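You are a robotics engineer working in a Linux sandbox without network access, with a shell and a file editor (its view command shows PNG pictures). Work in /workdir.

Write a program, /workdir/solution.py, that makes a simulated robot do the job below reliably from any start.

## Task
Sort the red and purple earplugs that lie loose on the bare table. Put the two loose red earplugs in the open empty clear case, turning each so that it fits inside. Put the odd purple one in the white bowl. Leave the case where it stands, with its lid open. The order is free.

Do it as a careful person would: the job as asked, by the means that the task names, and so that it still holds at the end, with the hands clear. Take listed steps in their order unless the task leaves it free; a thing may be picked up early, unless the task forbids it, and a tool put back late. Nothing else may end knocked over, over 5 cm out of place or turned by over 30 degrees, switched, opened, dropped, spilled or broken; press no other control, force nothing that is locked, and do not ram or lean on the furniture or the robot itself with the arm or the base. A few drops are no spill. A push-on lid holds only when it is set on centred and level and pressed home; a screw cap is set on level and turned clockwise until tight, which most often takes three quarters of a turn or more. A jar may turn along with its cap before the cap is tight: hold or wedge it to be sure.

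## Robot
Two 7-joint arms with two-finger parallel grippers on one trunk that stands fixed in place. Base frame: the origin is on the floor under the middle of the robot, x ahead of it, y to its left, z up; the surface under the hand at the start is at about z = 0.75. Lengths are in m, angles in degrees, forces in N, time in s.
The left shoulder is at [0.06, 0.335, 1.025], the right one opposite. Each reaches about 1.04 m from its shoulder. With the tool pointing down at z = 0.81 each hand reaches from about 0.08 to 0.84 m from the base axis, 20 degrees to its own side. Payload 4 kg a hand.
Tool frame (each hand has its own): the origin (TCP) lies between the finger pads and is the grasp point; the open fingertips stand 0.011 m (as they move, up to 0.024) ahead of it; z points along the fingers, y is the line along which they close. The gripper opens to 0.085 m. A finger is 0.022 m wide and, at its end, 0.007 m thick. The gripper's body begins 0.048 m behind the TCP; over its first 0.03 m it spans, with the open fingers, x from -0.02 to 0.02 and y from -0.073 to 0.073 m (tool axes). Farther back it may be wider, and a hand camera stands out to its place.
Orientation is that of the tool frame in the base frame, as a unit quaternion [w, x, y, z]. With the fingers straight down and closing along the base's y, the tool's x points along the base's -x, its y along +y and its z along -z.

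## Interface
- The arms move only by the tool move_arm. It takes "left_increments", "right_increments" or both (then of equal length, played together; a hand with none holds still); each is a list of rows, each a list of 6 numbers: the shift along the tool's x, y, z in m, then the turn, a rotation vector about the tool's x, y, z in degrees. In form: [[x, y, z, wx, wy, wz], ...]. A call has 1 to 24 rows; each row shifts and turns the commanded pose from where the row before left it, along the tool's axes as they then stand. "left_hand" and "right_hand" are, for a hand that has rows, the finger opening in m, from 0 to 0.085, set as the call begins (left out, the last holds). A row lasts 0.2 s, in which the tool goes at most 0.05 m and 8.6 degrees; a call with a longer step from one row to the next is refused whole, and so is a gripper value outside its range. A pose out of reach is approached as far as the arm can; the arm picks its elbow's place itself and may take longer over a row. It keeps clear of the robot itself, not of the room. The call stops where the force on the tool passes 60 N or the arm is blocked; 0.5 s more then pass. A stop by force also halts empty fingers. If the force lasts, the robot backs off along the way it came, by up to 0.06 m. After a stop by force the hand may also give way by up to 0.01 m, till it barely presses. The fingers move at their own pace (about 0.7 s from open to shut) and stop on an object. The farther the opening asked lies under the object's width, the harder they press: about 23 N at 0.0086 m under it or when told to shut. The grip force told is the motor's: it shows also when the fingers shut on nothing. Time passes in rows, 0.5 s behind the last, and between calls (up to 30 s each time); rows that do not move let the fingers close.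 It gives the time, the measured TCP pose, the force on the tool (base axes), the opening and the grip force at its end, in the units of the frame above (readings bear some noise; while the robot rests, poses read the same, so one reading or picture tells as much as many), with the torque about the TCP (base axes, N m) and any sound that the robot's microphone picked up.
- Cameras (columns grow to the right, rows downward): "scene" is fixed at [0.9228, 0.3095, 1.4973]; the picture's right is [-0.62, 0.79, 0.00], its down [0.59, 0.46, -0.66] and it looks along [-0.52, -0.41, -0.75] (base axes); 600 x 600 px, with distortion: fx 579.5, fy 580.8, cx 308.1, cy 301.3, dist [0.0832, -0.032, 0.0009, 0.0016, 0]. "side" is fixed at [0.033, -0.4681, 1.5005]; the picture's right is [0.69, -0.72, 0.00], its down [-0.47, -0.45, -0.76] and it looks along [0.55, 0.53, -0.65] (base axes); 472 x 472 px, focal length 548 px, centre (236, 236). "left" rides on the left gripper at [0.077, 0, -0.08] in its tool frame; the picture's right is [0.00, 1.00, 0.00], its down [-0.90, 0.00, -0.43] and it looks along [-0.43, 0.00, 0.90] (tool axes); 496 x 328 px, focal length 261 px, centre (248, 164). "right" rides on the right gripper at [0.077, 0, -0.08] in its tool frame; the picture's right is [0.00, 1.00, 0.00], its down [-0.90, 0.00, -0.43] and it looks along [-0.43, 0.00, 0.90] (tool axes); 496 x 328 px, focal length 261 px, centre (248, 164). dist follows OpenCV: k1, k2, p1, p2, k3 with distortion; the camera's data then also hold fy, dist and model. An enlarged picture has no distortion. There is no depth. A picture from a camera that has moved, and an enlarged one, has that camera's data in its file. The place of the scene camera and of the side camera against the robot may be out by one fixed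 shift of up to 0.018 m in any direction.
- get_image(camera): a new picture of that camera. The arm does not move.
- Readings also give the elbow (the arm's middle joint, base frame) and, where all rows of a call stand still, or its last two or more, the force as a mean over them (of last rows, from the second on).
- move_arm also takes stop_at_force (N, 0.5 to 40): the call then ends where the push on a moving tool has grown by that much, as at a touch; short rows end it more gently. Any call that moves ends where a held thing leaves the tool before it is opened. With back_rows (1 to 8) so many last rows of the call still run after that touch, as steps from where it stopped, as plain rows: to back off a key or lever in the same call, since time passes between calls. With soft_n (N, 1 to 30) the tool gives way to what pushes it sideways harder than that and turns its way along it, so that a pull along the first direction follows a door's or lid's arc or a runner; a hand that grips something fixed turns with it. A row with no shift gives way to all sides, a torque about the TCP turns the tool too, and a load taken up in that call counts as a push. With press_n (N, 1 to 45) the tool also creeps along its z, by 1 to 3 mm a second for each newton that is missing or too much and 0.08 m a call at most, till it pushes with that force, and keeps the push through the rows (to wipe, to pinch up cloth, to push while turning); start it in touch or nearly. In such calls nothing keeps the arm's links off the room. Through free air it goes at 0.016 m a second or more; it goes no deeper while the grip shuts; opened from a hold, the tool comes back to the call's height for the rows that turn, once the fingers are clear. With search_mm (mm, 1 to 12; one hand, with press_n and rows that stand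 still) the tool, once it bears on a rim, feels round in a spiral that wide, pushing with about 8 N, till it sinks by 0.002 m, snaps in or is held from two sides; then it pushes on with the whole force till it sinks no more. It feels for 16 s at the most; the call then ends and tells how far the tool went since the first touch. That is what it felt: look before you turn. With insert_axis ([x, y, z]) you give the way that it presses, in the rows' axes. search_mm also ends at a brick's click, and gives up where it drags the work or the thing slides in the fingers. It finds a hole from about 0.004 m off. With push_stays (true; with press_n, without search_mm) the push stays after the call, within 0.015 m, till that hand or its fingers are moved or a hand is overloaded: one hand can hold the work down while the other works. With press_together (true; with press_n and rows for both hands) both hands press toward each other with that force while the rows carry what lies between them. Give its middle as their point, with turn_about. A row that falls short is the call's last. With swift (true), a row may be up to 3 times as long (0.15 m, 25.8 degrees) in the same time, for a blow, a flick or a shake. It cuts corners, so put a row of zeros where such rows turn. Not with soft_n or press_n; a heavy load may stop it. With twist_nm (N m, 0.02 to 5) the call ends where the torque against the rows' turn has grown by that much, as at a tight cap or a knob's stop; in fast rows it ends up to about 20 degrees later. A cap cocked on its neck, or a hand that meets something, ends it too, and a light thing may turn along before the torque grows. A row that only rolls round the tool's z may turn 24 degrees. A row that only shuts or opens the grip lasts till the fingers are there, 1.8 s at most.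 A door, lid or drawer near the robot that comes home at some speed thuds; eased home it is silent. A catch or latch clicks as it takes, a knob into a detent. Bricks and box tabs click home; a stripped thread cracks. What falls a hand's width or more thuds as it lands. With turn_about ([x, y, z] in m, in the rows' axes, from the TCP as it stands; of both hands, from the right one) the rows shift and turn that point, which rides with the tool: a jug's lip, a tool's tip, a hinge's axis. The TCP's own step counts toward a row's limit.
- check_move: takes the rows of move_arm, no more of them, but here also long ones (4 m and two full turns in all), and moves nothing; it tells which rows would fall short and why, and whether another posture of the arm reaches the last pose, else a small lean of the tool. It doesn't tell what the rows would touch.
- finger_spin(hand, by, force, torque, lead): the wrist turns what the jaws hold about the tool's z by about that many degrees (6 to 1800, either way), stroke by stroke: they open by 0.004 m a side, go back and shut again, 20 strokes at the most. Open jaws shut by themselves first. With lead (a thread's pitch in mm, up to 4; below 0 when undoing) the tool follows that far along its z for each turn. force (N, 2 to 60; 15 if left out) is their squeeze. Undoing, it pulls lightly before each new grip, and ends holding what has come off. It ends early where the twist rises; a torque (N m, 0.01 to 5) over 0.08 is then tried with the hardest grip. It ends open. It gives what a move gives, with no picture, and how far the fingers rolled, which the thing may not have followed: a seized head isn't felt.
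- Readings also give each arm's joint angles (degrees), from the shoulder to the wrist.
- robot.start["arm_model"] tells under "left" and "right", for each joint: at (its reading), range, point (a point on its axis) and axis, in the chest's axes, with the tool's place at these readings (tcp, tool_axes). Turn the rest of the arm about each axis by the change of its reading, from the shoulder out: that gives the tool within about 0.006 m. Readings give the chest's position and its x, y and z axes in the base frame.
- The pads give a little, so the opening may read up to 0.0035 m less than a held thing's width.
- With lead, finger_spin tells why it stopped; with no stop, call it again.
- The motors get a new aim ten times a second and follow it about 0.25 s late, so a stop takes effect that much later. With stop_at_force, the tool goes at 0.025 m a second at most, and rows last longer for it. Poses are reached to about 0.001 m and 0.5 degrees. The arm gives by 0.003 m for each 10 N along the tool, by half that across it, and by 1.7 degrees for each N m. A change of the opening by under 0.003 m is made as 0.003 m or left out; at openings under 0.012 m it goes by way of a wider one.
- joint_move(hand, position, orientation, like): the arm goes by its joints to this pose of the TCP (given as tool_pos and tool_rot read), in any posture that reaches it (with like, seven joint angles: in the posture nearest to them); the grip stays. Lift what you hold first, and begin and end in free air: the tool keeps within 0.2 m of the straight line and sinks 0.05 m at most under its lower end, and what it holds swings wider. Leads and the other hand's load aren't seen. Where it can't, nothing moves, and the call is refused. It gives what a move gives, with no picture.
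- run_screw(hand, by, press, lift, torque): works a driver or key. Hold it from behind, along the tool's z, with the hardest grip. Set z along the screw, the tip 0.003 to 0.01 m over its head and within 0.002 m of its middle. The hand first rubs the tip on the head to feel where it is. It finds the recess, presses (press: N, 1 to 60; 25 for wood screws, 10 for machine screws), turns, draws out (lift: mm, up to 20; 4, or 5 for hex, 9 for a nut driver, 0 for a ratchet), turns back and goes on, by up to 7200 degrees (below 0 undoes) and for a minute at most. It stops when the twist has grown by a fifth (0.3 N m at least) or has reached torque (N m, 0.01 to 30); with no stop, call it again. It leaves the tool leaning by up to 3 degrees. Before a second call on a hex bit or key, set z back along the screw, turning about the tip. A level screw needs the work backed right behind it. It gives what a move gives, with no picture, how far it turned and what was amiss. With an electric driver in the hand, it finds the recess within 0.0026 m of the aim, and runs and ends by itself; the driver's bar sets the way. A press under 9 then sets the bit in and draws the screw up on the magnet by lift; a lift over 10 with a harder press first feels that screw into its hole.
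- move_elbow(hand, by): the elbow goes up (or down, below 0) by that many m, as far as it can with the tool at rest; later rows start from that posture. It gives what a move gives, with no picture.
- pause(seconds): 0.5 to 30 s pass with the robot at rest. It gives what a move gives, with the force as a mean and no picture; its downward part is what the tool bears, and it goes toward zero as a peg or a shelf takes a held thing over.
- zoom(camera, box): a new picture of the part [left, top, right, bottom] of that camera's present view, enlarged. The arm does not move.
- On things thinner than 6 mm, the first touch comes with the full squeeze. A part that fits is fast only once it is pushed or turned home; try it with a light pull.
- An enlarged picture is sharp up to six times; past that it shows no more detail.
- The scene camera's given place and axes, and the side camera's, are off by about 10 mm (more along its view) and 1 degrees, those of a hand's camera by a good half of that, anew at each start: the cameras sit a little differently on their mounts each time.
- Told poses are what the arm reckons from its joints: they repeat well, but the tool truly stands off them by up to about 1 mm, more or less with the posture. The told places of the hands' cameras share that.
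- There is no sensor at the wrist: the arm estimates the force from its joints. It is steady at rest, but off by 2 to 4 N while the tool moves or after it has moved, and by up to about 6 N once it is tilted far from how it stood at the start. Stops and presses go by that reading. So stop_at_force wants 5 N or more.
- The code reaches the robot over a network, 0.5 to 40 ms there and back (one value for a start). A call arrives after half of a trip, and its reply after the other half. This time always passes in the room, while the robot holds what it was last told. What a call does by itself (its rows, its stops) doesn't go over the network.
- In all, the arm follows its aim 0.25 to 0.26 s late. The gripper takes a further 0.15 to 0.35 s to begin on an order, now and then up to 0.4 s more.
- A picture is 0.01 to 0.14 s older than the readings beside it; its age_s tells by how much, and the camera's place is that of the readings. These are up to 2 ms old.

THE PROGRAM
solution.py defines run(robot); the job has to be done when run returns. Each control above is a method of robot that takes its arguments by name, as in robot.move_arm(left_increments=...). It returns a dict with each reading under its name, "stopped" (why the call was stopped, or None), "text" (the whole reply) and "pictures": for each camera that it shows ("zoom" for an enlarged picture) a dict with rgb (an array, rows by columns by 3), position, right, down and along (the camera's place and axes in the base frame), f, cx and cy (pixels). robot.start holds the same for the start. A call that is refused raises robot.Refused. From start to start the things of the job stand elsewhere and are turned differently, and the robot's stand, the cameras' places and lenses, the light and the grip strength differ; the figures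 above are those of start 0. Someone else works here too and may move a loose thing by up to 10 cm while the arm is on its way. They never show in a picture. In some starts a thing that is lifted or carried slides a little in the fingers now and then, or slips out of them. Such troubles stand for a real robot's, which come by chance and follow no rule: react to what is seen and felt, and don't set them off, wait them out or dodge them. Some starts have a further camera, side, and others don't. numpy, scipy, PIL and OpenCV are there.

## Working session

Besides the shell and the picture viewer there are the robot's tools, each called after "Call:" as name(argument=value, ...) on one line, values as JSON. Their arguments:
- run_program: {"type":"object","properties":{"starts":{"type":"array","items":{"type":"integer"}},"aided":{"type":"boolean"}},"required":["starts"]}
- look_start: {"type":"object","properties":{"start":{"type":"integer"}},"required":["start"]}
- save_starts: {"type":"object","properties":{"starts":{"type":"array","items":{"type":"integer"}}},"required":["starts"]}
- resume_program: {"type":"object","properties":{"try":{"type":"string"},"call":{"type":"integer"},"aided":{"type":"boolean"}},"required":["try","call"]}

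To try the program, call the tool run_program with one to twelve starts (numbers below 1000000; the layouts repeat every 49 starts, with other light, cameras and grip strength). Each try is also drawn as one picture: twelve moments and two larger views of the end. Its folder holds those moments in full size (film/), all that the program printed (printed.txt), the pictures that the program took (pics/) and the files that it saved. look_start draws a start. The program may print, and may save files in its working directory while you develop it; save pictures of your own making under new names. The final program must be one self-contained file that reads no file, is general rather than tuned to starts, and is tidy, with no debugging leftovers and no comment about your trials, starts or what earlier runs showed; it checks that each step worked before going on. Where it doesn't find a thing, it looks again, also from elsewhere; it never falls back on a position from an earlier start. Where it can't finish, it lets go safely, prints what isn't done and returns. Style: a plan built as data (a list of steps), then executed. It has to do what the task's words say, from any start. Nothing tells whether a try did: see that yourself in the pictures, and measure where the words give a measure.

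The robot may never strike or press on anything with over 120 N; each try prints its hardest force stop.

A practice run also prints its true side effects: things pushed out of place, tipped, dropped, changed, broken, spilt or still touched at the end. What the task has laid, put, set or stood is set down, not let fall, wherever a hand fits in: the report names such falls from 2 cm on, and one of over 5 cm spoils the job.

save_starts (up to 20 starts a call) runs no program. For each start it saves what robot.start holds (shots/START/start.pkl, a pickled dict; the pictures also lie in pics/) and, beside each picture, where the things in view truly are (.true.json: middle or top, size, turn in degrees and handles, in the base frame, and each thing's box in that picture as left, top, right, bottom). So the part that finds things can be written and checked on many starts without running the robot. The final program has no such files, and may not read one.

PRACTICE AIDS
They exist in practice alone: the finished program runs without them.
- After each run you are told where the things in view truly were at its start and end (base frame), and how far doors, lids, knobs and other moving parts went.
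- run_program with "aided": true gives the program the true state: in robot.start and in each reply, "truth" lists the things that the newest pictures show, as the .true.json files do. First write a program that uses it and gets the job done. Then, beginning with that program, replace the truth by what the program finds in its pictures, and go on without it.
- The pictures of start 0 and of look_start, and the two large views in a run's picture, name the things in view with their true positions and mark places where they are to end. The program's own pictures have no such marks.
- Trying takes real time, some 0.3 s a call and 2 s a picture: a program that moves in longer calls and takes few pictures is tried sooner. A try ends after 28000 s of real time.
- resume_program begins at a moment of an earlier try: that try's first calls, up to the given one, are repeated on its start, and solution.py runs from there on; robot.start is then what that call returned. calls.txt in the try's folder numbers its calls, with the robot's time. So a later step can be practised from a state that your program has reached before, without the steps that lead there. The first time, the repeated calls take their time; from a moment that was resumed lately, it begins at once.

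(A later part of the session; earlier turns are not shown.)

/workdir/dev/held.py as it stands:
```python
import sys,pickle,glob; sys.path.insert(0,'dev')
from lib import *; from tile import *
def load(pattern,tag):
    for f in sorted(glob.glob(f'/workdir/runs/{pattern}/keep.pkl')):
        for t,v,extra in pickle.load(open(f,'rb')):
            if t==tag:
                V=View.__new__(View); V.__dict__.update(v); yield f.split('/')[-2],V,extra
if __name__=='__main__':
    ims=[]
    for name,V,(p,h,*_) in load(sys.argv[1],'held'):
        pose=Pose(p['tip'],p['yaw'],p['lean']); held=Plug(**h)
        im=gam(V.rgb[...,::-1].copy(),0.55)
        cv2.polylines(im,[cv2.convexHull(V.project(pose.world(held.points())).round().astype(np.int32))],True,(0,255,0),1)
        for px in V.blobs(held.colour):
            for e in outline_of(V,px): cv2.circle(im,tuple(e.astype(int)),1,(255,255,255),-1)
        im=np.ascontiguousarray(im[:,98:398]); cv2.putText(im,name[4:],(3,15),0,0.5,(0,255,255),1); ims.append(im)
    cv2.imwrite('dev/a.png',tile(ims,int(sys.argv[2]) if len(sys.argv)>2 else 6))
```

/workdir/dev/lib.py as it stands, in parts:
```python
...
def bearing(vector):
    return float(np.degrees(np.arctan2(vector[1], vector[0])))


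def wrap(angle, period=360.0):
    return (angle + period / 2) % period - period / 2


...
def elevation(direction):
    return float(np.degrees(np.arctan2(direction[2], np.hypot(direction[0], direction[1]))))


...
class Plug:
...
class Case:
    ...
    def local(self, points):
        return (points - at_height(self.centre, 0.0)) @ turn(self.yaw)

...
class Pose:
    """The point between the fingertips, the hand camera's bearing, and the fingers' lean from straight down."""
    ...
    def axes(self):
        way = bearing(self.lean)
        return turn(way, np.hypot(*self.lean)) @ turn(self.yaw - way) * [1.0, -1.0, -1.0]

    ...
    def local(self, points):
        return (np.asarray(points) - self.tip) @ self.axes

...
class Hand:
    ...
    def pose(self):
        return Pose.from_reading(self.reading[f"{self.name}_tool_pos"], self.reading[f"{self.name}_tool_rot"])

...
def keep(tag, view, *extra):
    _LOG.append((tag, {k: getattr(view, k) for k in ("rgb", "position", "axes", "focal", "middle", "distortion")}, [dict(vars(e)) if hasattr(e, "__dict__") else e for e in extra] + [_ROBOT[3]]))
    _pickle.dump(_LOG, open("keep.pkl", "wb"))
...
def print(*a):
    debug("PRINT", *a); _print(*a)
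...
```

Call:
run_program(starts=[5,18,13,21,3,24,2,8,9,11], aided=true)

```text
start 5: the program ran to its end; ended at 227 s after 121 calls; force stops 0; side effects: none; picture: runs/013_start5/film.png
truly, at the start (base frame, m): earplug middle [0.527, -0.141, 0.755], turned -26.0 degrees; spare case middle [0.769, 0.077, 0.755], turned 47.0 degrees; earplug middle [0.538, 0.147, 0.755], turned -56.0 degrees; earplug middle [0.532, 0.336, 0.755], turned 39.0 degrees; bowl middle [0.664, 0.039, 0.773], turned 2.0 degrees; sorting tray middle [0.63, 0.28, 0.761], turned -88.0 degrees; spare zip bag middle [0.627, 0.553, 0.751]; kitchen scale tare button middle [0.779, 0.495, 0.769], slid to -0.0 (shut 0.0, open 0.002); earplug middle [0.805, 0.291, 0.76]; earplug middle [0.816, 0.336, 0.76]; case lid middle [0.744, -0.113, 0.784], turned to -0.0 degrees (shut 0.0, open 170.0); earplug middle [0.743, -0.106, 0.775], turned -177.0 degrees; earplug middle [0.744, -0.12, 0.775], turned 3.0 degrees; case lid middle [0.745, -0.15, 0.784], turned to -0.0 degrees (shut 0.0, open 170.0); earplug middle [0.739, -0.152, 0.775], turned -79.0 degrees; earplug case middle [0.744, -0.113, 0.773], turned -90.0 degrees
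truly, at the end (base frame, m): earplug middle [0.762, 0.079, 0.757], turned 47.0 degrees; spare case middle [0.769, 0.077, 0.755], turned 47.0 degrees; earplug middle [0.774, 0.071, 0.757], turned 49.0 degrees; earplug middle [0.663, 0.039, 0.762], turned -25.0 degrees; bowl middle [0.664, 0.039, 0.773], turned 2.0 degrees; jar lid middle [0.68, -0.45, 0.859], turned 180.0 degrees; spare zip bag middle [0.627, 0.553, 0.751]; knobbed jar middle [0.68, -0.45, 0.8], turned 180.0 degrees; sorting tray middle [0.63, 0.28, 0.761], turned -88.0 degrees
truly, parts that move: kitchen scale tare button slides from 0 (shut) to 2 (open) mm: -0 at the start, -0 to -0 on the way, -0 at the end; case lid turns from 0 (shut) to 170 (open) degrees: -0 at the start, -0 to -0 on the way, -0 at the end; case lid turns from 0 (shut) to 170 (open) degrees: -0 at the start, -0 to -0 on the way, -0 at the end; case lid turns from 0 (shut) to 170 (open) degrees: -0 at the start, -0 to -0 on the way, -0 at the end; case lid turns from 0 (shut) to 170 (open) degrees: 145.3 at the start, 145.3 to 145.4 on the way, 145.4 at the end; case lid turns from 0 (shut) to 170 (open) degrees: 145.3 at the start, 145.3 to 145.4 on the way, 145.4 at the end; case lid turns from 0 (shut) to 170 (open) degrees: -0 at the start, -0 to -0 on the way, -0 at the end; case lid turns from 0 (shut) to 170 (open) degrees: -0 at the start, -0 to -0 on the way, -0 at the end
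done: the purple earplug in the white bowl
done: the first red earplug in the case
done: the second red earplug in the case
done: the purple earplug still in the white bowl

start 18: the program ran to its end; ended at 264 s after 140 calls; force stops 0; side effects: none; picture: runs/013_start18/film.png
truly, at the start (base frame, m): earplug middle [0.474, -0.105, 0.755], turned 97.0 degrees; spare case middle [0.755, -0.093, 0.755], turned -69.0 degrees; earplug middle [0.674, 0.294, 0.755], turned -14.0 degrees; earplug middle [0.741, 0.087, 0.755], turned 40.0 degrees; bowl middle [0.542, -0.234, 0.773], turned -57.0 degrees; case lid middle [0.695, -0.2, 0.784], turned to -0.0 degrees (shut 0.0, open 170.0); case lid middle [0.694, -0.163, 0.784], turned to -0.0 degrees (shut 0.0, open 170.0); earplug middle [0.689, -0.202, 0.775], turned -79.0 degrees; earplug middle [0.694, -0.17, 0.775], turned 3.0 degrees; earplug middle [0.693, -0.156, 0.775], turned -177.0 degrees; earplug case middle [0.695, -0.2, 0.773], turned -172.0 degrees; earplug middle [0.702, -0.199, 0.775], turned 101.0 degrees; earplug case middle [0.694, -0.163, 0.773], turned -90.0 degrees; case lid middle [0.695, -0.196, 0.766], turned to -0.0 degrees (shut 0.0, open 170.0); case lid middle [0.694, -0.159, 0.766], turned to -0.0 degrees (shut 0.0, open 170.0); case lid middle [0.697, -0.237, 0.766], turned to -0.0 degrees (shut 0.0, open 170.0)
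truly, at the end (base frame, m): earplug middle [0.755, -0.085, 0.757], turned -160.0 degrees; spare case middle [0.755, -0.093, 0.755], turned -69.0 degrees; earplug middle [0.755, -0.102, 0.757], turned 22.0 degrees; earplug middle [0.54, -0.233, 0.762], turned -50.0 degrees; bowl middle [0.542, -0.234, 0.773], turned -57.0 degrees; jar lid middle [0.63, -0.5, 0.859], turned 180.0 degrees; spare zip bag middle [0.577, 0.503, 0.751]; knobbed jar middle [0.63, -0.5, 0.8], turned 180.0 degrees; sorting tray middle [0.58, 0.23, 0.761], turned -88.0 degrees; kitchen scale tare button middle [0.729, 0.445, 0.769], slid to -0.0 (shut 0.0, open 0.002)
truly, parts that move: case lid turns from 0 (shut) to 170 (open) degrees: -0 at the start, -0 to -0 on the way, -0 at the end; case lid turns from 0 (shut) to 170 (open) degrees: -0 at the start, -0 to -0 on the way, -0 at the end; case lid turns from 0 (shut) to 170 (open) degrees: -0 at the start, -0 to -0 on the way, -0 at the end; case lid turns from 0 (shut) to 170 (open) degrees: -0 at the start, -0 to -0 on the way, -0 at the end; case lid turns from 0 (shut) to 170 (open) degrees: -0 at the start, -0 to -0 on the way, -0 at the end; kitchen scale tare button slides from 0 (shut) to 2 (open) mm: -0 at the start, -0 to -0 on the way, -0 at the end; case lid turns from 0 (shut) to 170 (open) degrees: 145.3 at the start, 145.3 to 145.3 on the way, 145.3 at the end; case lid turns from 0 (shut) to 170 (open) degrees: 145.3 at the start, 145.3 to 145.4 on the way, 145.4 at the end
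done: the purple earplug in the white bowl
done: the first red earplug in the case
done: the second red earplug in the case
done: the purple earplug still in the white bowl

start 13: the program ran to its end; ended at 250 s after 132 calls; force stops 0; side effects: none; picture: runs/013_start13/film.png
truly, at the start (base frame, m): earplug middle [0.827, 0.128, 0.755], turned -125.0 degrees; spare case middle [0.547, 0.048, 0.755], turned 149.0 degrees; earplug middle [0.734, 0.381, 0.755], turned 21.0 degrees; earplug middle [0.538, 0.211, 0.755], turned 0.0 degrees; bowl middle [0.713, 0.063, 0.773], turned 14.0 degrees; case lid middle [0.528, 0.017, 0.767], turned to 145.3 degrees (shut 0.0, open 170.0); case lid middle [0.745, -0.1, 0.784], turned to -0.0 degrees (shut 0.0, open 170.0); earplug middle [0.739, -0.102, 0.775], turned -79.0 degrees; sorting tray middle [0.63, 0.33, 0.761], turned -88.0 degrees; case lid middle [0.744, -0.063, 0.784], turned to -0.0 degrees (shut 0.0, open 170.0); earplug case middle [0.746, -0.1, 0.773], turned -172.0 degrees; earplug middle [0.744, -0.07, 0.775], turned 3.0 degrees; earplug middle [0.752, -0.099, 0.775], turned 101.0 degrees; earplug middle [0.743, -0.056, 0.775], turned -177.0 degrees; case lid middle [0.747, -0.137, 0.766], turned to -0.0 degrees (shut 0.0, open 170.0); case lid middle [0.745, -0.096, 0.766], turned to -0.0 degrees (shut 0.0, open 170.0)
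truly, at the end (base frame, m): earplug middle [0.54, 0.054, 0.757], turned -121.0 degrees; spare case middle [0.547, 0.048, 0.755], turned 149.0 degrees; earplug middle [0.55, 0.044, 0.757], turned 59.0 degrees; earplug middle [0.711, 0.063, 0.762], turned -24.0 degrees; bowl middle [0.713, 0.063, 0.773], turned 14.0 degrees; jar lid middle [0.68, -0.4, 0.859], turned 180.0 degrees; spare zip bag middle [0.627, 0.603, 0.751]; knobbed jar middle [0.68, -0.4, 0.8], turned 180.0 degrees; sorting tray middle [0.63, 0.33, 0.761], turned -88.0 degrees
truly, parts that move: case lid turns from 0 (shut) to 170 (open) degrees: 145.3 at the start, 145.3 to 145.3 on the way, 145.3 at the end; case lid turns from 0 (shut) to 170 (open) degrees: -0 at the start, -0 to -0 on the way, -0 at the end; case lid turns from 0 (shut) to 170 (open) degrees: -0 at the start, -0 to -0 on the way, -0 at the end; case lid turns from 0 (shut) to 170 (open) degrees: -0 at the start, -0 to -0 on the way, -0 at the end; case lid turns from 0 (shut) to 170 (open) degrees: -0 at the start, -0 to -0 on the way, -0 at the end; case lid turns from 0 (shut) to 170 (open) degrees: -0 at the start, -0 to -0 on the way, -0 at the end; case lid turns from 0 (shut) to 170 (open) degrees: 145.3 at the start, 145.3 to 145.3 on the way, 145.3 at the end; case lid turns from 0 (shut) to 170 (open) degrees: -0 at the start, -0 to -0 on the way, -0 at the end
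done: the purple earplug in the white bowl
done: the first red earplug in the case
done: the second red earplug in the case
done: the purple earplug still in the white bowl

start 21: the program ran to its end; ended at 306 s after 155 calls; force stops 0; side effects: none; picture: runs/013_start21/film.png
truly, at the start (base frame, m): earplug middle [0.875, 0.006, 0.755], turned -109.0 degrees; spare case middle [0.689, -0.043, 0.755], turned 41.0 degrees; earplug middle [0.667, 0.351, 0.755], turned -75.0 degrees; earplug middle [0.676, 0.262, 0.755], turned -21.0 degrees; bowl middle [0.509, -0.264, 0.773], turned 116.0 degrees; sorting tray middle [0.58, 0.28, 0.761], turned -88.0 degrees; earplug middle [0.755, 0.291, 0.76]; case lid middle [0.694, -0.113, 0.784], turned to -0.0 degrees (shut 0.0, open 170.0); case lid middle [0.695, -0.15, 0.784], turned to -0.0 degrees (shut 0.0, open 170.0); earplug middle [0.764, 0.245, 0.76]; earplug middle [0.689, -0.152, 0.775], turned -79.0 degrees; earplug middle [0.694, -0.12, 0.775], turned 3.0 degrees; earplug middle [0.693, -0.106, 0.775], turned -177.0 degrees; case lid middle [0.666, -0.016, 0.767], turned to 145.3 degrees (shut 0.0, open 170.0); earplug case middle [0.694, -0.113, 0.773], turned -90.0 degrees; earplug middle [0.766, 0.336, 0.76]
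truly, at the end (base frame, m): earplug middle [0.697, -0.04, 0.757], turned 132.0 degrees; spare case middle [0.689, -0.043, 0.755], turned 41.0 degrees; earplug middle [0.686, -0.043, 0.758], turned -51.0 degrees; earplug middle [0.506, -0.264, 0.762], turned -53.0 degrees; bowl middle [0.509, -0.264, 0.773], turned 116.0 degrees; jar lid middle [0.63, -0.45, 0.859], turned 180.0 degrees; spare zip bag middle [0.577, 0.553, 0.751]; knobbed jar middle [0.63, -0.45, 0.8], turned 180.0 degrees; sorting tray middle [0.58, 0.28, 0.761], turned -88.0 degrees; kitchen scale tare button middle [0.729, 0.495, 0.769], slid to -0.0 (shut 0.0, open 0.002)
truly, parts that move: case lid turns from 0 (shut) to 170 (open) degrees: -0 at the start, -0 to -0 on the way, -0 at the end; case lid turns from 0 (shut) to 170 (open) degrees: -0 at the start, -0 to -0 on the way, -0 at the end; case lid turns from 0 (shut) to 170 (open) degrees: 145.3 at the start, 145.3 to 145.4 on the way, 145.4 at the end; kitchen scale tare button slides from 0 (shut) to 2 (open) mm: -0 at the start, -0 to -0 on the way, -0 at the end; case lid turns from 0 (shut) to 170 (open) degrees: 145.3 at the start, 145.3 to 145.3 on the way, 145.3 at the end; case lid turns from 0 (shut) to 170 (open) degrees: -0 at the start, -0 to -0 on the way, -0 at the end; case lid turns from 0 (shut) to 170 (open) degrees: -0 at the start, -0 to -0 on the way, -0 at the end; case lid turns from 0 (shut) to 170 (open) degrees: -0 at the start, -0 to -0 on the way, -0 at the end
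done: the purple earplug in the white bowl
done: the first red earplug in the case
done: the second red earplug in the case
done: the purple earplug still in the white bowl

start 3: the program ran to its end; ended at 246 s after 124 calls; force stops 0; side effects: none; picture: runs/013_start3/film.png
truly, at the start (base frame, m): earplug middle [0.515, -0.113, 0.755], turned -82.0 degrees; spare case middle [0.563, -0.133, 0.755], turned -69.0 degrees; earplug middle [0.837, 0.22, 0.755], turned 16.0 degrees; earplug middle [0.68, 0.354, 0.755], turned 138.0 degrees; bowl middle [0.492, -0.244, 0.773], turned -7.0 degrees; case lid middle [0.596, -0.12, 0.767], turned to 145.3 degrees (shut 0.0, open 170.0); jar lid middle [0.63, -0.4, 0.859], turned 180.0 degrees; sorting tray middle [0.58, 0.33, 0.761], turned -88.0 degrees; case lid middle [0.696, -0.1, 0.784], turned to -0.0 degrees (shut 0.0, open 170.0); earplug middle [0.689, -0.102, 0.775], turned -79.0 degrees; case lid middle [0.694, -0.063, 0.784], turned to -0.0 degrees (shut 0.0, open 170.0); earplug case middle [0.696, -0.1, 0.773], turned -172.0 degrees; case lid middle [0.697, -0.137, 0.766], turned to -0.0 degrees (shut 0.0, open 170.0); earplug middle [0.702, -0.098, 0.775], turned 101.0 degrees; earplug middle [0.694, -0.069, 0.775], turned 3.0 degrees; knobbed jar middle [0.63, -0.4, 0.8], turned 180.0 degrees
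truly, at the end (base frame, m): earplug middle [0.558, -0.128, 0.757], turned 21.0 degrees; spare case middle [0.563, -0.133, 0.755], turned -69.0 degrees; earplug middle [0.565, -0.14, 0.757], turned 22.0 degrees; earplug middle [0.495, -0.246, 0.762], turned 126.0 degrees; bowl middle [0.492, -0.244, 0.773], turned -7.0 degrees; jar lid middle [0.63, -0.4, 0.859], turned 180.0 degrees; knobbed jar middle [0.63, -0.4, 0.8], turned 180.0 degrees; spare zip bag middle [0.577, 0.603, 0.751]; sorting tray middle [0.58, 0.33, 0.761], turned -88.0 degrees; kitchen scale tare button middle [0.729, 0.545, 0.769], slid to -0.0 (shut 0.0, open 0.002)
truly, parts that move: case lid turns from 0 (shut) to 170 (open) degrees: 145.3 at the start, 145.3 to 145.3 on the way, 145.3 at the end; case lid turns from 0 (shut) to 170 (open) degrees: -0 at the start, -0 to -0 on the way, -0 at the end; case lid turns from 0 (shut) to 170 (open) degrees: -0 at the start, -0 to -0 on the way, -0 at the end; case lid turns from 0 (shut) to 170 (open) degrees: -0 at the start, -0 to -0 on the way, -0 at the end; kitchen scale tare button slides from 0 (shut) to 2 (open) mm: -0 at the start, -0 to -0 on the way, -0 at the end; case lid turns from 0 (shut) to 170 (open) degrees: -0 at the start, -0 to -0 on the way, -0 at the end
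done: the purple earplug in the white bowl
done: the first red earplug in the case
done: the second red earplug in the case
done: the purple earplug still in the white bowl

start 24: the program ran to its end; ended at 273 s after 144 calls; force stops 0; side effects: none; picture: runs/013_start24/film.png
truly, at the start (base frame, m): earplug middle [0.58, -0.14, 0.755], turned -67.0 degrees; spare case middle [0.671, 0.075, 0.755], turned -94.0 degrees; earplug middle [0.878, 0.12, 0.755], turned 75.0 degrees; earplug middle [0.596, 0.167, 0.755], turned -33.0 degrees; bowl middle [0.488, -0.265, 0.773], turned 13.0 degrees; jar lid middle [0.63, -0.45, 0.859], turned 180.0 degrees; knobbed jar middle [0.63, -0.45, 0.8], turned 180.0 degrees; case lid middle [0.695, -0.15, 0.784], turned to -0.0 degrees (shut 0.0, open 170.0); earplug middle [0.689, -0.152, 0.775], turned -79.0 degrees; case lid middle [0.697, -0.187, 0.766], turned to -0.0 degrees (shut 0.0, open 170.0); earplug case middle [0.695, -0.15, 0.773], turned -172.0 degrees; earplug middle [0.691, -0.189, 0.758], turned -80.0 degrees; sorting tray middle [0.58, 0.28, 0.761], turned -88.0 degrees; earplug middle [0.702, -0.149, 0.775], turned 101.0 degrees; case lid middle [0.694, -0.113, 0.784], turned to -0.0 degrees (shut 0.0, open 170.0); earplug middle [0.694, -0.12, 0.775], turned 3.0 degrees
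truly, at the end (base frame, m): earplug middle [0.67, 0.065, 0.757], turned -5.0 degrees; spare case middle [0.671, 0.075, 0.755], turned -94.0 degrees; earplug middle [0.674, 0.08, 0.757], turned 175.0 degrees; earplug middle [0.485, -0.264, 0.762], turned -55.0 degrees; bowl middle [0.488, -0.265, 0.773], turned 13.0 degrees; jar lid middle [0.63, -0.45, 0.859], turned 180.0 degrees; spare zip bag middle [0.577, 0.553, 0.751]; knobbed jar middle [0.63, -0.45, 0.8], turned 180.0 degrees; sorting tray middle [0.58, 0.28, 0.761], turned -88.0 degrees
truly, parts that move: case lid turns from 0 (shut) to 170 (open) degrees: -0 at the start, -0 to -0 on the way, -0 at the end; case lid turns from 0 (shut) to 170 (open) degrees: -0 at the start, -0 to -0 on the way, -0 at the end; case lid turns from 0 (shut) to 170 (open) degrees: -0 at the start, -0 to -0 on the way, -0 at the end; kitchen scale tare button slides from 0 (shut) to 2 (open) mm: -0 at the start, -0 to -0 on the way, -0 at the end; case lid turns from 0 (shut) to 170 (open) degrees: 145.3 at the start, 145.3 to 145.3 on the way, 145.3 at the end; case lid turns from 0 (shut) to 170 (open) degrees: 145.3 at the start, 145.3 to 145.3 on the way, 145.3 at the end; case lid turns from 0 (shut) to 170 (open) degrees: -0 at the start, -0 to -0 on the way, -0 at the end; case lid turns from 0 (shut) to 170 (open) degrees: -0 at the start, -0 to -0 on the way, -0 at the end
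done: the purple earplug in the white bowl
done: the first red earplug in the case
done: the second red earplug in the case
done: the purple earplug still in the white bowl

start 2: the program ran to its end; ended at 242 s after 132 calls; force stops 0; side effects: none; picture: runs/013_start2/film.png
truly, at the start (base frame, m): earplug middle [0.527, -0.013, 0.755], turned 125.0 degrees; spare case middle [0.747, -0.001, 0.755], turned 18.0 degrees; earplug middle [0.763, 0.15, 0.755], turned -21.0 degrees; earplug middle [0.607, 0.145, 0.755], turned 145.0 degrees; bowl middle [0.554, -0.13, 0.773], turned 62.0 degrees; jar lid middle [0.63, -0.45, 0.859], turned 180.0 degrees; case lid middle [0.695, -0.15, 0.784], turned to -0.0 degrees (shut 0.0, open 170.0); earplug middle [0.689, -0.152, 0.775], turned -79.0 degrees; case lid middle [0.697, -0.187, 0.766], turned to -0.0 degrees (shut 0.0, open 170.0); earplug case middle [0.695, -0.15, 0.773], turned -172.0 degrees; case lid middle [0.694, -0.113, 0.784], turned to -0.0 degrees (shut 0.0, open 170.0); earplug middle [0.702, -0.149, 0.775], turned 101.0 degrees; earplug middle [0.691, -0.189, 0.758], turned -80.0 degrees; earplug middle [0.694, -0.12, 0.775], turned 3.0 degrees; case lid middle [0.695, -0.146, 0.766], turned to -0.0 degrees (shut 0.0, open 170.0); earplug case middle [0.697, -0.188, 0.756], turned -173.0 degrees
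truly, at the end (base frame, m): earplug middle [0.742, -0.005, 0.757], turned 108.0 degrees; spare case middle [0.747, -0.001, 0.755], turned 18.0 degrees; earplug middle [0.755, 0.005, 0.757], turned -73.0 degrees; earplug middle [0.553, -0.13, 0.762], turned 136.0 degrees; bowl middle [0.554, -0.13, 0.773], turned 62.0 degrees; jar lid middle [0.63, -0.45, 0.859], turned 180.0 degrees; spare zip bag middle [0.577, 0.553, 0.751]; knobbed jar middle [0.63, -0.45, 0.8], turned 180.0 degrees; sorting tray middle [0.58, 0.28, 0.761], turned -88.0 degrees; kitchen scale tare button middle [0.729, 0.495, 0.769], slid to -0.0 (shut 0.0, open 0.002)
truly, parts that move: case lid turns from 0 (shut) to 170 (open) degrees: -0 at the start, -0 to -0 on the way, -0 at the end; case lid turns from 0 (shut) to 170 (open) degrees: -0 at the start, -0 to -0 on the way, -0 at the end; case lid turns from 0 (shut) to 170 (open) degrees: -0 at the start, -0 to -0 on the way, -0 at the end; case lid turns from 0 (shut) to 170 (open) degrees: -0 at the start, -0 to -0 on the way, -0 at the end; kitchen scale tare button slides from 0 (shut) to 2 (open) mm: -0 at the start, -0 to -0 on the way, -0 at the end; case lid turns from 0 (shut) to 170 (open) degrees: 145.3 at the start, 145.3 to 145.3 on the way, 145.3 at the end; case lid turns from 0 (shut) to 170 (open) degrees: 145.3 at the start, 145.3 to 145.3 on the way, 145.3 at the end; case lid turns from 0 (shut) to 170 (open) degrees: -0 at the start, -0 to -0 on the way, -0 at the end
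done: the purple earplug in the white bowl
done: the first red earplug in the case
done: the second red earplug in the case
done: the purple earplug still in the white bowl

start 8: the program ran to its end; ended at 256 s after 139 calls; force stops 0; side effects: none; picture: runs/013_start8/film.png
truly, at the start (base frame, m): earplug middle [0.552, -0.248, 0.755], turned -169.0 degrees; spare case middle [0.604, 0.003, 0.755], turned -112.0 degrees; earplug middle [0.787, 0.087, 0.755], turned 105.0 degrees; earplug middle [0.482, 0.188, 0.755], turned -165.0 degrees; bowl middle [0.486, -0.146, 0.773], turned 19.0 degrees; case lid middle [0.695, -0.2, 0.784], turned to -0.0 degrees (shut 0.0, open 170.0); sorting tray middle [0.58, 0.23, 0.761], turned -88.0 degrees; earplug middle [0.689, -0.202, 0.775], turned -79.0 degrees; case lid middle [0.694, -0.163, 0.784], turned to -0.0 degrees (shut 0.0, open 170.0); jar lid middle [0.63, -0.5, 0.859], turned 180.0 degrees; earplug case middle [0.695, -0.2, 0.773], turned -172.0 degrees; earplug middle [0.694, -0.17, 0.775], turned 3.0 degrees; earplug middle [0.702, -0.199, 0.775], turned 101.0 degrees; case lid middle [0.697, -0.237, 0.766], turned to -0.0 degrees (shut 0.0, open 170.0); earplug middle [0.693, -0.156, 0.775], turned -177.0 degrees; case lid middle [0.695, -0.196, 0.766], turned to -0.0 degrees (shut 0.0, open 170.0)
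truly, at the end (base frame, m): earplug middle [0.603, -0.005, 0.757], turned 158.0 degrees; spare case middle [0.604, 0.003, 0.755], turned -112.0 degrees; earplug middle [0.609, 0.008, 0.757], turned 158.0 degrees; earplug middle [0.484, -0.147, 0.762], turned 132.0 degrees; bowl middle [0.486, -0.146, 0.773], turned 19.0 degrees; jar lid middle [0.63, -0.5, 0.859], turned 180.0 degrees; spare zip bag middle [0.577, 0.503, 0.751]; knobbed jar middle [0.63, -0.5, 0.8], turned 180.0 degrees; sorting tray middle [0.58, 0.23, 0.761], turned -88.0 degrees
truly, parts that move: case lid turns from 0 (shut) to 170 (open) degrees: -0 at the start, -0 to -0 on the way, -0 at the end; case lid turns from 0 (shut) to 170 (open) degrees: -0 at the start, -0 to -0 on the way, -0 at the end; case lid turns from 0 (shut) to 170 (open) degrees: -0 at the start, -0 to -0 on the way, -0 at the end; case lid turns from 0 (shut) to 170 (open) degrees: -0 at the start, -0 to -0 on the way, -0 at the end; case lid turns from 0 (shut) to 170 (open) degrees: 145.3 at the start, 145.3 to 145.4 on the way, 145.4 at the end; case lid turns from 0 (shut) to 170 (open) degrees: 145.3 at the start, 145.3 to 145.4 on the way, 145.4 at the end; case lid turns from 0 (shut) to 170 (open) degrees: -0 at the start, -0 to -0 on the way, -0 at the end; case lid turns from 0 (shut) to 170 (open) degrees: -0 at the start, -0 to -0 on the way, -0 at the end
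done: the purple earplug in the white bowl
done: the first red earplug in the case
done: the second red earplug in the case
done: the purple earplug still in the white bowl

start 9: the program ran to its end; ended at 251 s after 136 calls; force stops 0; side effects: none; picture: runs/013_start9/film.png
truly, at the start (base frame, m): earplug middle [0.623, -0.153, 0.755], turned -174.0 degrees; spare case middle [0.609, 0.116, 0.755], turned 10.0 degrees; earplug middle [0.523, 0.192, 0.755], turned 65.0 degrees; earplug middle [0.831, 0.2, 0.755], turned -47.0 degrees; bowl middle [0.522, -0.082, 0.773], turned 108.0 degrees; case lid middle [0.603, 0.151, 0.767], turned to 145.3 degrees (shut 0.0, open 170.0); sorting tray middle [0.63, 0.33, 0.761], turned -88.0 degrees; earplug middle [0.814, 0.296, 0.76]; jar lid middle [0.68, -0.4, 0.859], turned 180.0 degrees; earplug middle [0.805, 0.341, 0.76]; sorting tray middle [0.83, 0.33, 0.761], turned -93.0 degrees; earplug middle [0.816, 0.386, 0.76]; case lid middle [0.746, -0.1, 0.784], turned to -0.0 degrees (shut 0.0, open 170.0); earplug middle [0.739, -0.102, 0.775], turned -79.0 degrees; earplug middle [0.856, 0.281, 0.76]; earplug middle [0.849, 0.325, 0.76]
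truly, at the end (base frame, m): earplug middle [0.619, 0.118, 0.757], turned 99.0 degrees; spare case middle [0.609, 0.116, 0.755], turned 10.0 degrees; earplug middle [0.608, 0.117, 0.757], turned -77.0 degrees; earplug middle [0.523, -0.081, 0.762], turned -41.0 degrees; bowl middle [0.522, -0.082, 0.773], turned 108.0 degrees; jar lid middle [0.68, -0.4, 0.859], turned 180.0 degrees; spare zip bag middle [0.627, 0.603, 0.751]; knobbed jar middle [0.68, -0.4, 0.8], turned 180.0 degrees; sorting tray middle [0.63, 0.33, 0.761], turned -88.0 degrees
truly, parts that move: case lid turns from 0 (shut) to 170 (open) degrees: 145.3 at the start, 145.3 to 145.4 on the way, 145.4 at the end; case lid turns from 0 (shut) to 170 (open) degrees: -0 at the start, -0 to -0 on the way, -0 at the end; case lid turns from 0 (shut) to 170 (open) degrees: -0 at the start, -0 to -0 on the way, -0 at the end; case lid turns from 0 (shut) to 170 (open) degrees: 145.3 at the start, 145.3 to 145.4 on the way, 145.4 at the end; case lid turns from 0 (shut) to 170 (open) degrees: -0 at the start, -0 to -0 on the way, -0 at the end; case lid turns from 0 (shut) to 170 (open) degrees: -0 at the start, -0 to -0 on the way, -0 at the end; case lid turns from 0 (shut) to 170 (open) degrees: -0 at the start, -0 to -0 on the way, -0 at the end; case lid turns from 0 (shut) to 170 (open) degrees: -0 at the start, -0 to -0 on the way, -0 at the end
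done: the purple earplug in the white bowl
done: the first red earplug in the case
done: the second red earplug in the case
done: the purple earplug still in the white bowl

start 11: the program ran to its end; ended at 212 s after 118 calls; force stops 0; side effects: none; picture: runs/013_start11/film.png
truly, at the start (base frame, m): earplug middle [0.602, -0.019, 0.755], turned 103.0 degrees; spare case middle [0.684, -0.001, 0.755], turned 1.0 degrees; earplug middle [0.841, 0.151, 0.755], turned 45.0 degrees; earplug middle [0.474, 0.189, 0.755], turned -65.0 degrees; bowl middle [0.497, -0.071, 0.773], turned 105.0 degrees; sorting tray middle [0.58, 0.28, 0.761], turned -88.0 degrees; case lid middle [0.683, 0.034, 0.767], turned to 145.3 degrees (shut 0.0, open 170.0); earplug middle [0.764, 0.245, 0.76]; earplug middle [0.755, 0.291, 0.76]; sorting tray middle [0.78, 0.28, 0.761], turned -93.0 degrees; earplug middle [0.766, 0.336, 0.76]; case lid middle [0.695, -0.15, 0.784], turned to -0.0 degrees (shut 0.0, open 170.0); earplug middle [0.689, -0.152, 0.775], turned -79.0 degrees; case lid middle [0.694, -0.113, 0.784], turned to -0.0 degrees (shut 0.0, open 170.0); earplug middle [0.799, 0.274, 0.76]; earplug middle [0.694, -0.12, 0.775], turned 3.0 degrees
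truly, at the end (base frame, m): earplug middle [0.691, -0.004, 0.757], turned 93.0 degrees; spare case middle [0.684, -0.001, 0.755], turned 1.0 degrees; earplug middle [0.678, -0.002, 0.757], turned -88.0 degrees; earplug middle [0.498, -0.071, 0.762], turned -43.0 degrees; bowl middle [0.497, -0.071, 0.773], turned 105.0 degrees; jar lid middle [0.63, -0.45, 0.859], turned 180.0 degrees; spare zip bag middle [0.577, 0.553, 0.751]; knobbed jar middle [0.63, -0.45, 0.8], turned 180.0 degrees; sorting tray middle [0.58, 0.28, 0.761], turned -88.0 degrees; kitchen scale tare button middle [0.729, 0.495, 0.769], slid to -0.0 (shut 0.0, open 0.002)
truly, parts that move: case lid turns from 0 (shut) to 170 (open) degrees: 145.3 at the start, 145.3 to 145.3 on the way, 145.3 at the end; case lid turns from 0 (shut) to 170 (open) degrees: -0 at the start, -0 to -0 on the way, -0 at the end; case lid turns from 0 (shut) to 170 (open) degrees: -0 at the start, -0 to -0 on the way, -0 at the end; kitchen scale tare button slides from 0 (shut) to 2 (open) mm: -0 at the start, -0 to -0 on the way, -0 at the end; case lid turns from 0 (shut) to 170 (open) degrees: 145.3 at the start, 145.3 to 145.3 on the way, 145.3 at the end; case lid turns from 0 (shut) to 170 (open) degrees: -0 at the start, -0 to -0 on the way, -0 at the end; case lid turns from 0 (shut) to 170 (open) degrees: -0 at the start, -0 to -0 on the way, -0 at the end; case lid turns from 0 (shut) to 170 (open) degrees: -0 at the start, -0 to -0 on the way, -0 at the end
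done: the purple earplug in the white bowl
done: the first red earplug in the case
done: the second red earplug in the case
done: the purple earplug still in the white bowl
```

```bash
cd /workdir; for s in 5 18 13 21 3 24 2 8 9 11; do echo == $s; grep -E "push|PRINT .*: the|STOPPED|slot|misfit" runs/013_start$s/log.txt | grep -v "done:" | grep -vE "top \[[^]]*\]\$" ; grep -E "plugs red" runs/013_start$s/log.txt | sed -E 's/.*misfit/misfit/; s/ doubt [0-9.]+//g; s/np.float64//g' | awk '/75[6-9]\.[0-9]*\]|76[0-9]\.[0-9 ]*\]/' | cut -c1-170; done; cat > dev/t13.py <<'E'
import sys; sys.path.insert(0,'dev')
from held import *
import glob
for f in sorted(glob.glob(f'runs/{sys.argv[1]}/keep.pkl')):
    for t,v,extra in pickle.load(open(f,'rb')):
        if t in('lifted','carried','held'):
            p,h,truth=extra; pose=Pose(p['tip'],p['yaw'],p['lean']); held=Plug(**h)
            th=[x for x in truth if x['name']=='earplug' and np.linalg.norm(x['centre']-pose.tip)<0.03]
            if not th: print(f[5:-9],t,'not listed'); continue
            x=min(th,key=lambda x:np.linalg.norm(x['centre']-pose.tip))
            d=1000*(pose.local(x['centre'])-held.centre); ax=pose.axes@held.axis
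            if np.abs(d).max()>1.6 or abs(x.get('tilt',0)-abs(elevation(ax)))>5:
                print(f[5:-9],t,h['colour'],'held',(1000*held.centre).round(1),round(held.yaw),round(held.pitch),'slid',d.round(1),'tilt',x.get('tilt'),'pred',round(elevation(ax)),'dyaw',round(wrap(x.get('yaw',0)-bearing(ax))))
E
python3 dev/t13.py '013_*'
```

```text
== 5
[87 t158 c24] slot 2.666 [-7.  0.] 89.99
misfit 0.1 [Plug(r [762.1  80.7 757.9] yaw 47 pitch -0)] top [0.9]
misfit 0.14 [Plug(r [538.2 147.7 756.1] yaw -56 pitch -7)] top [0.4]
== 18
[100 t174 c27] slot 3.027 [-0.13 -6.5 ] -1.117
misfit 0.14 [Plug(r [754.5 -85.1 757.8] yaw -160 pitch -2)] top [1.2]
misfit 0.13 [Plug(r [754.6 -84.9 757.7] yaw -160 pitch -2), Plug(r [ 755.7 -101.8  758. ] yaw 22 pitch -1)] top [1.1, 1.2]
== 13
[83 t146 c25] slot 3.427 [0.05 6.  ] -0.4726
[113 t197 c37] slot 1.712 [ 0.12 -8.  ] 0.8643
[119 t219 c38] push Pose([535.7  78.7 762.8] yaw -32 lean [0. 0.]) [ 1.89 -4.19  0.  ] 0.6316 None
[123 t226 c39] push Pose([544.9  55.6 762.8] yaw -32 lean [0. 0.]) [0. 0. 0.] 0.591 None
misfit 0.12 [Plug(r [540.6  53.4 758.9] yaw -122 pitch -2)] top [2.3]
misfit 0.15 [Plug(r [550.8  44.1 758.7] yaw 59 pitch -2), Plug(r [540.9  53.3 759.3] yaw -122 pitch -6)] top [2, 3.5]
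misfit 0.15 [Plug(r [540.8  53.3 759.2] yaw -122 pitch -6), Plug(r [550.7  44.1 758.6] yaw 58 pitch 2)] top [3.4, 1.4]
== 21
[106 t196 c26] push Pose([723.6 -41.6 763.3] yaw 41 lean [ 3. -3.]) [-5.2  -0.91  0.  ] 0.9303 None
[110 t204 c27] push Pose([696.9 -42.6 762.8] yaw 41 lean [0. 0.]) [0. 0. 0.] 0.4446 None
[115 t214 c32] slot 3.001 [-0.18  6.5 ] 1.601
misfit 0.11 [Plug(r [697.4 -39.5 760.8] yaw 137 pitch -29)] top [8.8]
misfit 0.19 [Plug(r [696.9 -40.  758.1] yaw 132 pitch 3)] top [1]
misfit 0.17 [Plug(r [686.3 -43.6 758.2] yaw -53 pitch -7), Plug(r [697.3 -39.7 758.5] yaw 131 pitch -3)] top [2.7, 2]
== 3
[86 t162 c28] slot 2.74 [-0.2  6.5] 1.756
misfit 0.12 [Plug(r [ 565.3 -140.1  757.5] yaw 22 pitch 0)] top [0.5]
misfit 0.14 [Plug(r [ 558.2 -128.3  757.7] yaw 21 pitch -1), Plug(r [ 565.3 -140.2  757.8] yaw 22 pitch 0)] top [1, 0.8]
== 24
[87 t163 c24] slot 3.664 [0.13 5.5 ] -1.343
misfit 0.12 [Plug(r [ 580.  -140.3  756.2] yaw -67 pitch -0)] top [-0.8]
misfit 0.11 [Plug(r [669.9  65.3 758.3] yaw -5 pitch -1)] top [1.5]
misfit 0.13 [Plug(r [674.1  80.4 757.8] yaw 175 pitch -2), Plug(r [670.1  65.5 758.3] yaw -5 pitch -1)] top [1.2, 1.4]
== 2
[83 t142 c25] slot 2.475 [-0.19 -7.  ] -1.519
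[113 t190 c36] slot 3.735 [-0.03  5.5 ] 0.2647
[119 t209 c38] push Pose([756.3 -22.1 765.3] yaw 18 lean [10. -5.]) [-1.2   3.61  0.  ] 0.819 None
[123 t216 c39] push Pose([753.1  -8.6 765.3] yaw 18 lean [10. -5.]) [0. 0. 0.] 0.9745 None
misfit 0.12 [Plug(r [741.3  -5.4 757.6] yaw 107 pitch 5)] top [0.5]
misfit 0.21 [Plug(r [741.7  -4.9 759.7] yaw 110 pitch -12), Plug(r [754.8   4.  759. ] yaw -71 pitch 1)] top [5, 2]
misfit 0.2 [Plug(r [741.7  -4.5 758.7] yaw 109 pitch -4), Plug(r [754.9   4.3 758.3] yaw -71 pitch 9)] top [2.6, 1.5]
== 8
[99 t165 c25] slot 3.066 [-0.   6.5] 0.03492
misfit 0.09 [Plug(r [ 551.9 -248.4  756.4] yaw -169 pitch -1)] top [-0.4]
misfit 0.14 [Plug(r [603.3  -5.  758.2] yaw 158 pitch -3)] top [1.8]
misfit 0.23 [Plug(r [787.   87.1 756.3] yaw 108 pitch -12)] top [1.6]
misfit 0.15 [Plug(r [608.9   7.4 758.3] yaw 158 pitch -1), Plug(r [603.4  -5.1 758.6] yaw 158 pitch -1)] top [1.4, 1.9]
== 9
[84 t154 c27] slot -0.451 [ 1.59 -9.92] 3.413
misfit 0.15 [Plug(r [607.8 116.4 758.2] yaw -76 pitch 1)] top [1.2]
misfit 0.14 [Plug(r [607.3 116.4 758.4] yaw -78 pitch -2), Plug(r [618.2 118.3 758.3] yaw 98 pitch 0)] top [1.8, 1.2]
== 11
[83 t144 c25] slot 2.661 [-0.01  7.  ] 0.1084
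misfit 0.13 [Plug(r [677.6  -1.7 757.8] yaw -86 pitch 4), Plug(r [691.1  -3.1 758.2] yaw 93 pitch 1)] top [0.7, 1.2]
013_start11 lifted red held [-0.5  0.   1.1] 0 27 slid [2.1 0.4 1.9] tilt 5 pred 0 dyaw -1
013_start11 carried red held [-0.5  0.   1.1] 0 27 slid [1.8 0.8 1.6] tilt 5 pred 0 dyaw -1
013_start11 held red held [-0.5  0.   1.1] 0 27 slid [1.7 0.5 2.3] tilt 5 pred 0 dyaw -2
013_start13 lifted purple held [ 0.   0.  -3.8] 0 0 slid [ 0.8  0.2 -2.3] tilt 10 pred 0 dyaw 0
013_start13 lifted red held [-4.1  0.  -0.8] 180 -27 slid [ 3.3 -0.6  2. ] tilt 16 pred -1 dyaw 3
013_start13 carried red held [-4.1  0.  -0.8] 180 -27 slid [ 3.  -1.   2.4] tilt 17 pred 0 dyaw 3
013_start13 held red held [-4.1  0.  -0.8] 180 -27 slid [3.  0.  1.6] tilt 17 pred 0 dyaw 3
013_start13 lifted red held [ 0.   0.  -3.8] 0 0 slid [-0.5  0.2 -1.5] tilt 19 pred 0 dyaw -1
013_start13 carried red held [ 0.   0.  -3.8] 0 0 slid [ 0.5  0.5 -1.3] tilt 19 pred 0 dyaw -1
013_start13 held red held [ 0.   0.  -3.8] 0 0 slid [-0.2 -0.3 -2.3] tilt 5 pred 0 dyaw 0
013_start18 lifted red held [ 0.   0.  -3.8] -180 0 slid [ 1.8 -0.5  0.4] tilt 5 pred 0 dyaw 0
013_start18 carried red held [ 0.   0.  -3.8] 0 0 slid [-1.3 -0.1  0.6] tilt 22 pred 6 dyaw -1
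013_start18 held red held [ 0.   0.  -3.8] 0 0 slid [-1.2  0.1  0.8] tilt 23 pred 6 dyaw -1
013_start2 lifted red held [ 0.   0.  -3.8] 180 0 slid [ 0.7 -0.1 -1.1] tilt 9 pred 0 dyaw 0
013_start2 carried red held [ 0.2 -0.  -3.2] 0 3 slid [-1.1  0.1  0.9] tilt 12 pred 0 dyaw 0
013_start2 held red held [ 0.2 -0.  -3.2] 0 3 slid [-1.5 -0.6  0.7] tilt 12 pred 0 dyaw 0
013_start21 lifted red held [-5.1 -0.  -0.1] 180 -39 slid [ 3.2 -0.3  2.6] tilt 6 pred 0 dyaw 5
013_start21 carried red held [-5.1 -0.  -0.1] 180 -39 slid [ 3.  -0.8  2.6] tilt 6 pred 0 dyaw 6
013_start21 held red held [-5.1 -0.  -0.1] 180 -39 slid [ 3.1 -0.3  2.4] tilt 6 pred 0 dyaw 5
013_start21 lifted red held [ 0.   0.  -3.8] 0 0 slid [-0.6 -0.8  0.5] tilt 7 pred 0 dyaw 0
013_start24 lifted purple held [ 0.   0.  -3.8] 0 0 slid [-2.7 -0.3 -3.3] tilt 29 pred 0 dyaw -1
013_start24 lifted red held [ 0.   0.  -3.8] 0 0 slid [ 1.1  0.4 -2.3] tilt 10 pred 0 dyaw 0
013_start24 carried red held [ 0.   0.  -3.8] 0 0 slid [ 1.5  0.3 -2.2] tilt 10 pred 0 dyaw 0
013_start24 held red held [ 0.   0.  -3.8] 0 0 slid [ 0.8  0.4 -1.5] tilt 10 pred 0 dyaw 0
013_start24 lifted red held [ 0.   0.  -3.8] -180 0 slid [ 0.2 -0.3  0.7] tilt 45 pred 0 dyaw 0
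013_start24 carried red held [ 0.   0.  -3.8] -180 0 slid [0.9 0.6 0.2] tilt 46 pred 0 dyaw 0
013_start24 held red held [ 0.   0.  -3.8] -180 0 slid [ 0.7 -0.4  0.8] tilt 45 pred 0 dyaw 0
013_start3 lifted red held [ 0.3 -0.  -1.5] 0 12 slid [ 0.6 -0.2  1.3] tilt 9 pred 1 dyaw -2
013_start3 carried red held [ 0.3 -0.  -1.5] 0 12 slid [ 0.9 -0.5  0.7] tilt 6 pred 0 dyaw -2
013_start3 held red held [ 0.3 -0.  -1.5] 0 12 slid [0.5 0.4 1.6] tilt 6 pred 0 dyaw -2
013_start5 carried red held [ 0.   0.  -3.8] 0 0 slid [-1.8  0.6  0.4] tilt 6 pred 0 dyaw -1
013_start5 held red held [ 0.   0.  -3.8] 0 0 slid [-1.3  0.7  0.7] tilt 6 pred 0 dyaw -1
013_start5 carried red held [ 0.   0.  -3.8] 0 0 slid [-0.   1.   0.3] tilt 10 pred 0 dyaw -1
013_start5 held red held [ 0.   0.  -3.8] 0 0 slid [-0.1  0.6 -0.6] tilt 10 pred 0 dyaw 0
013_start8 lifted purple held [ 0.   0.  -3.8] 180 0 slid [-0.4 -0.4 -1.4] tilt 7 pred 0 dyaw 0
013_start8 lifted red held [-3.4 -0.  -2.8] -180 -3 slid [2.7 0.4 1.8] tilt 3 pred -12 dyaw 0
013_start8 carried red held [-3.4 -0.  -2.8] -180 -3 slid [2.8 0.2 1.6] tilt 11 pred 0 dyaw 0
013_start8 held red held [-3.4 -0.  -2.8] -180 -3 slid [2.4 0.2 1.1] tilt 11 pred 1 dyaw 0
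013_start9 lifted purple held [ 0.2 -0.  -0.9] 0 15 slid [-0.2 -1.5  1. ] tilt 8 pred 0 dyaw 3
013_start9 lifted red held [ 0.   0.  -3.8] 180 0 slid [ 0.3 -0.2  0.3] tilt 19 pred 0 dyaw 1
013_start9 carried red held [ 0.   0.  -3.8] 180 0 slid [ 1.1 -0.5 -0.1] tilt 19 pred 0 dyaw 0
013_start9 held red held [ 0.   0.  -3.8] 180 0 slid [ 0.8 -0.6 -0.4] tilt 19 pred 0 dyaw 0
```

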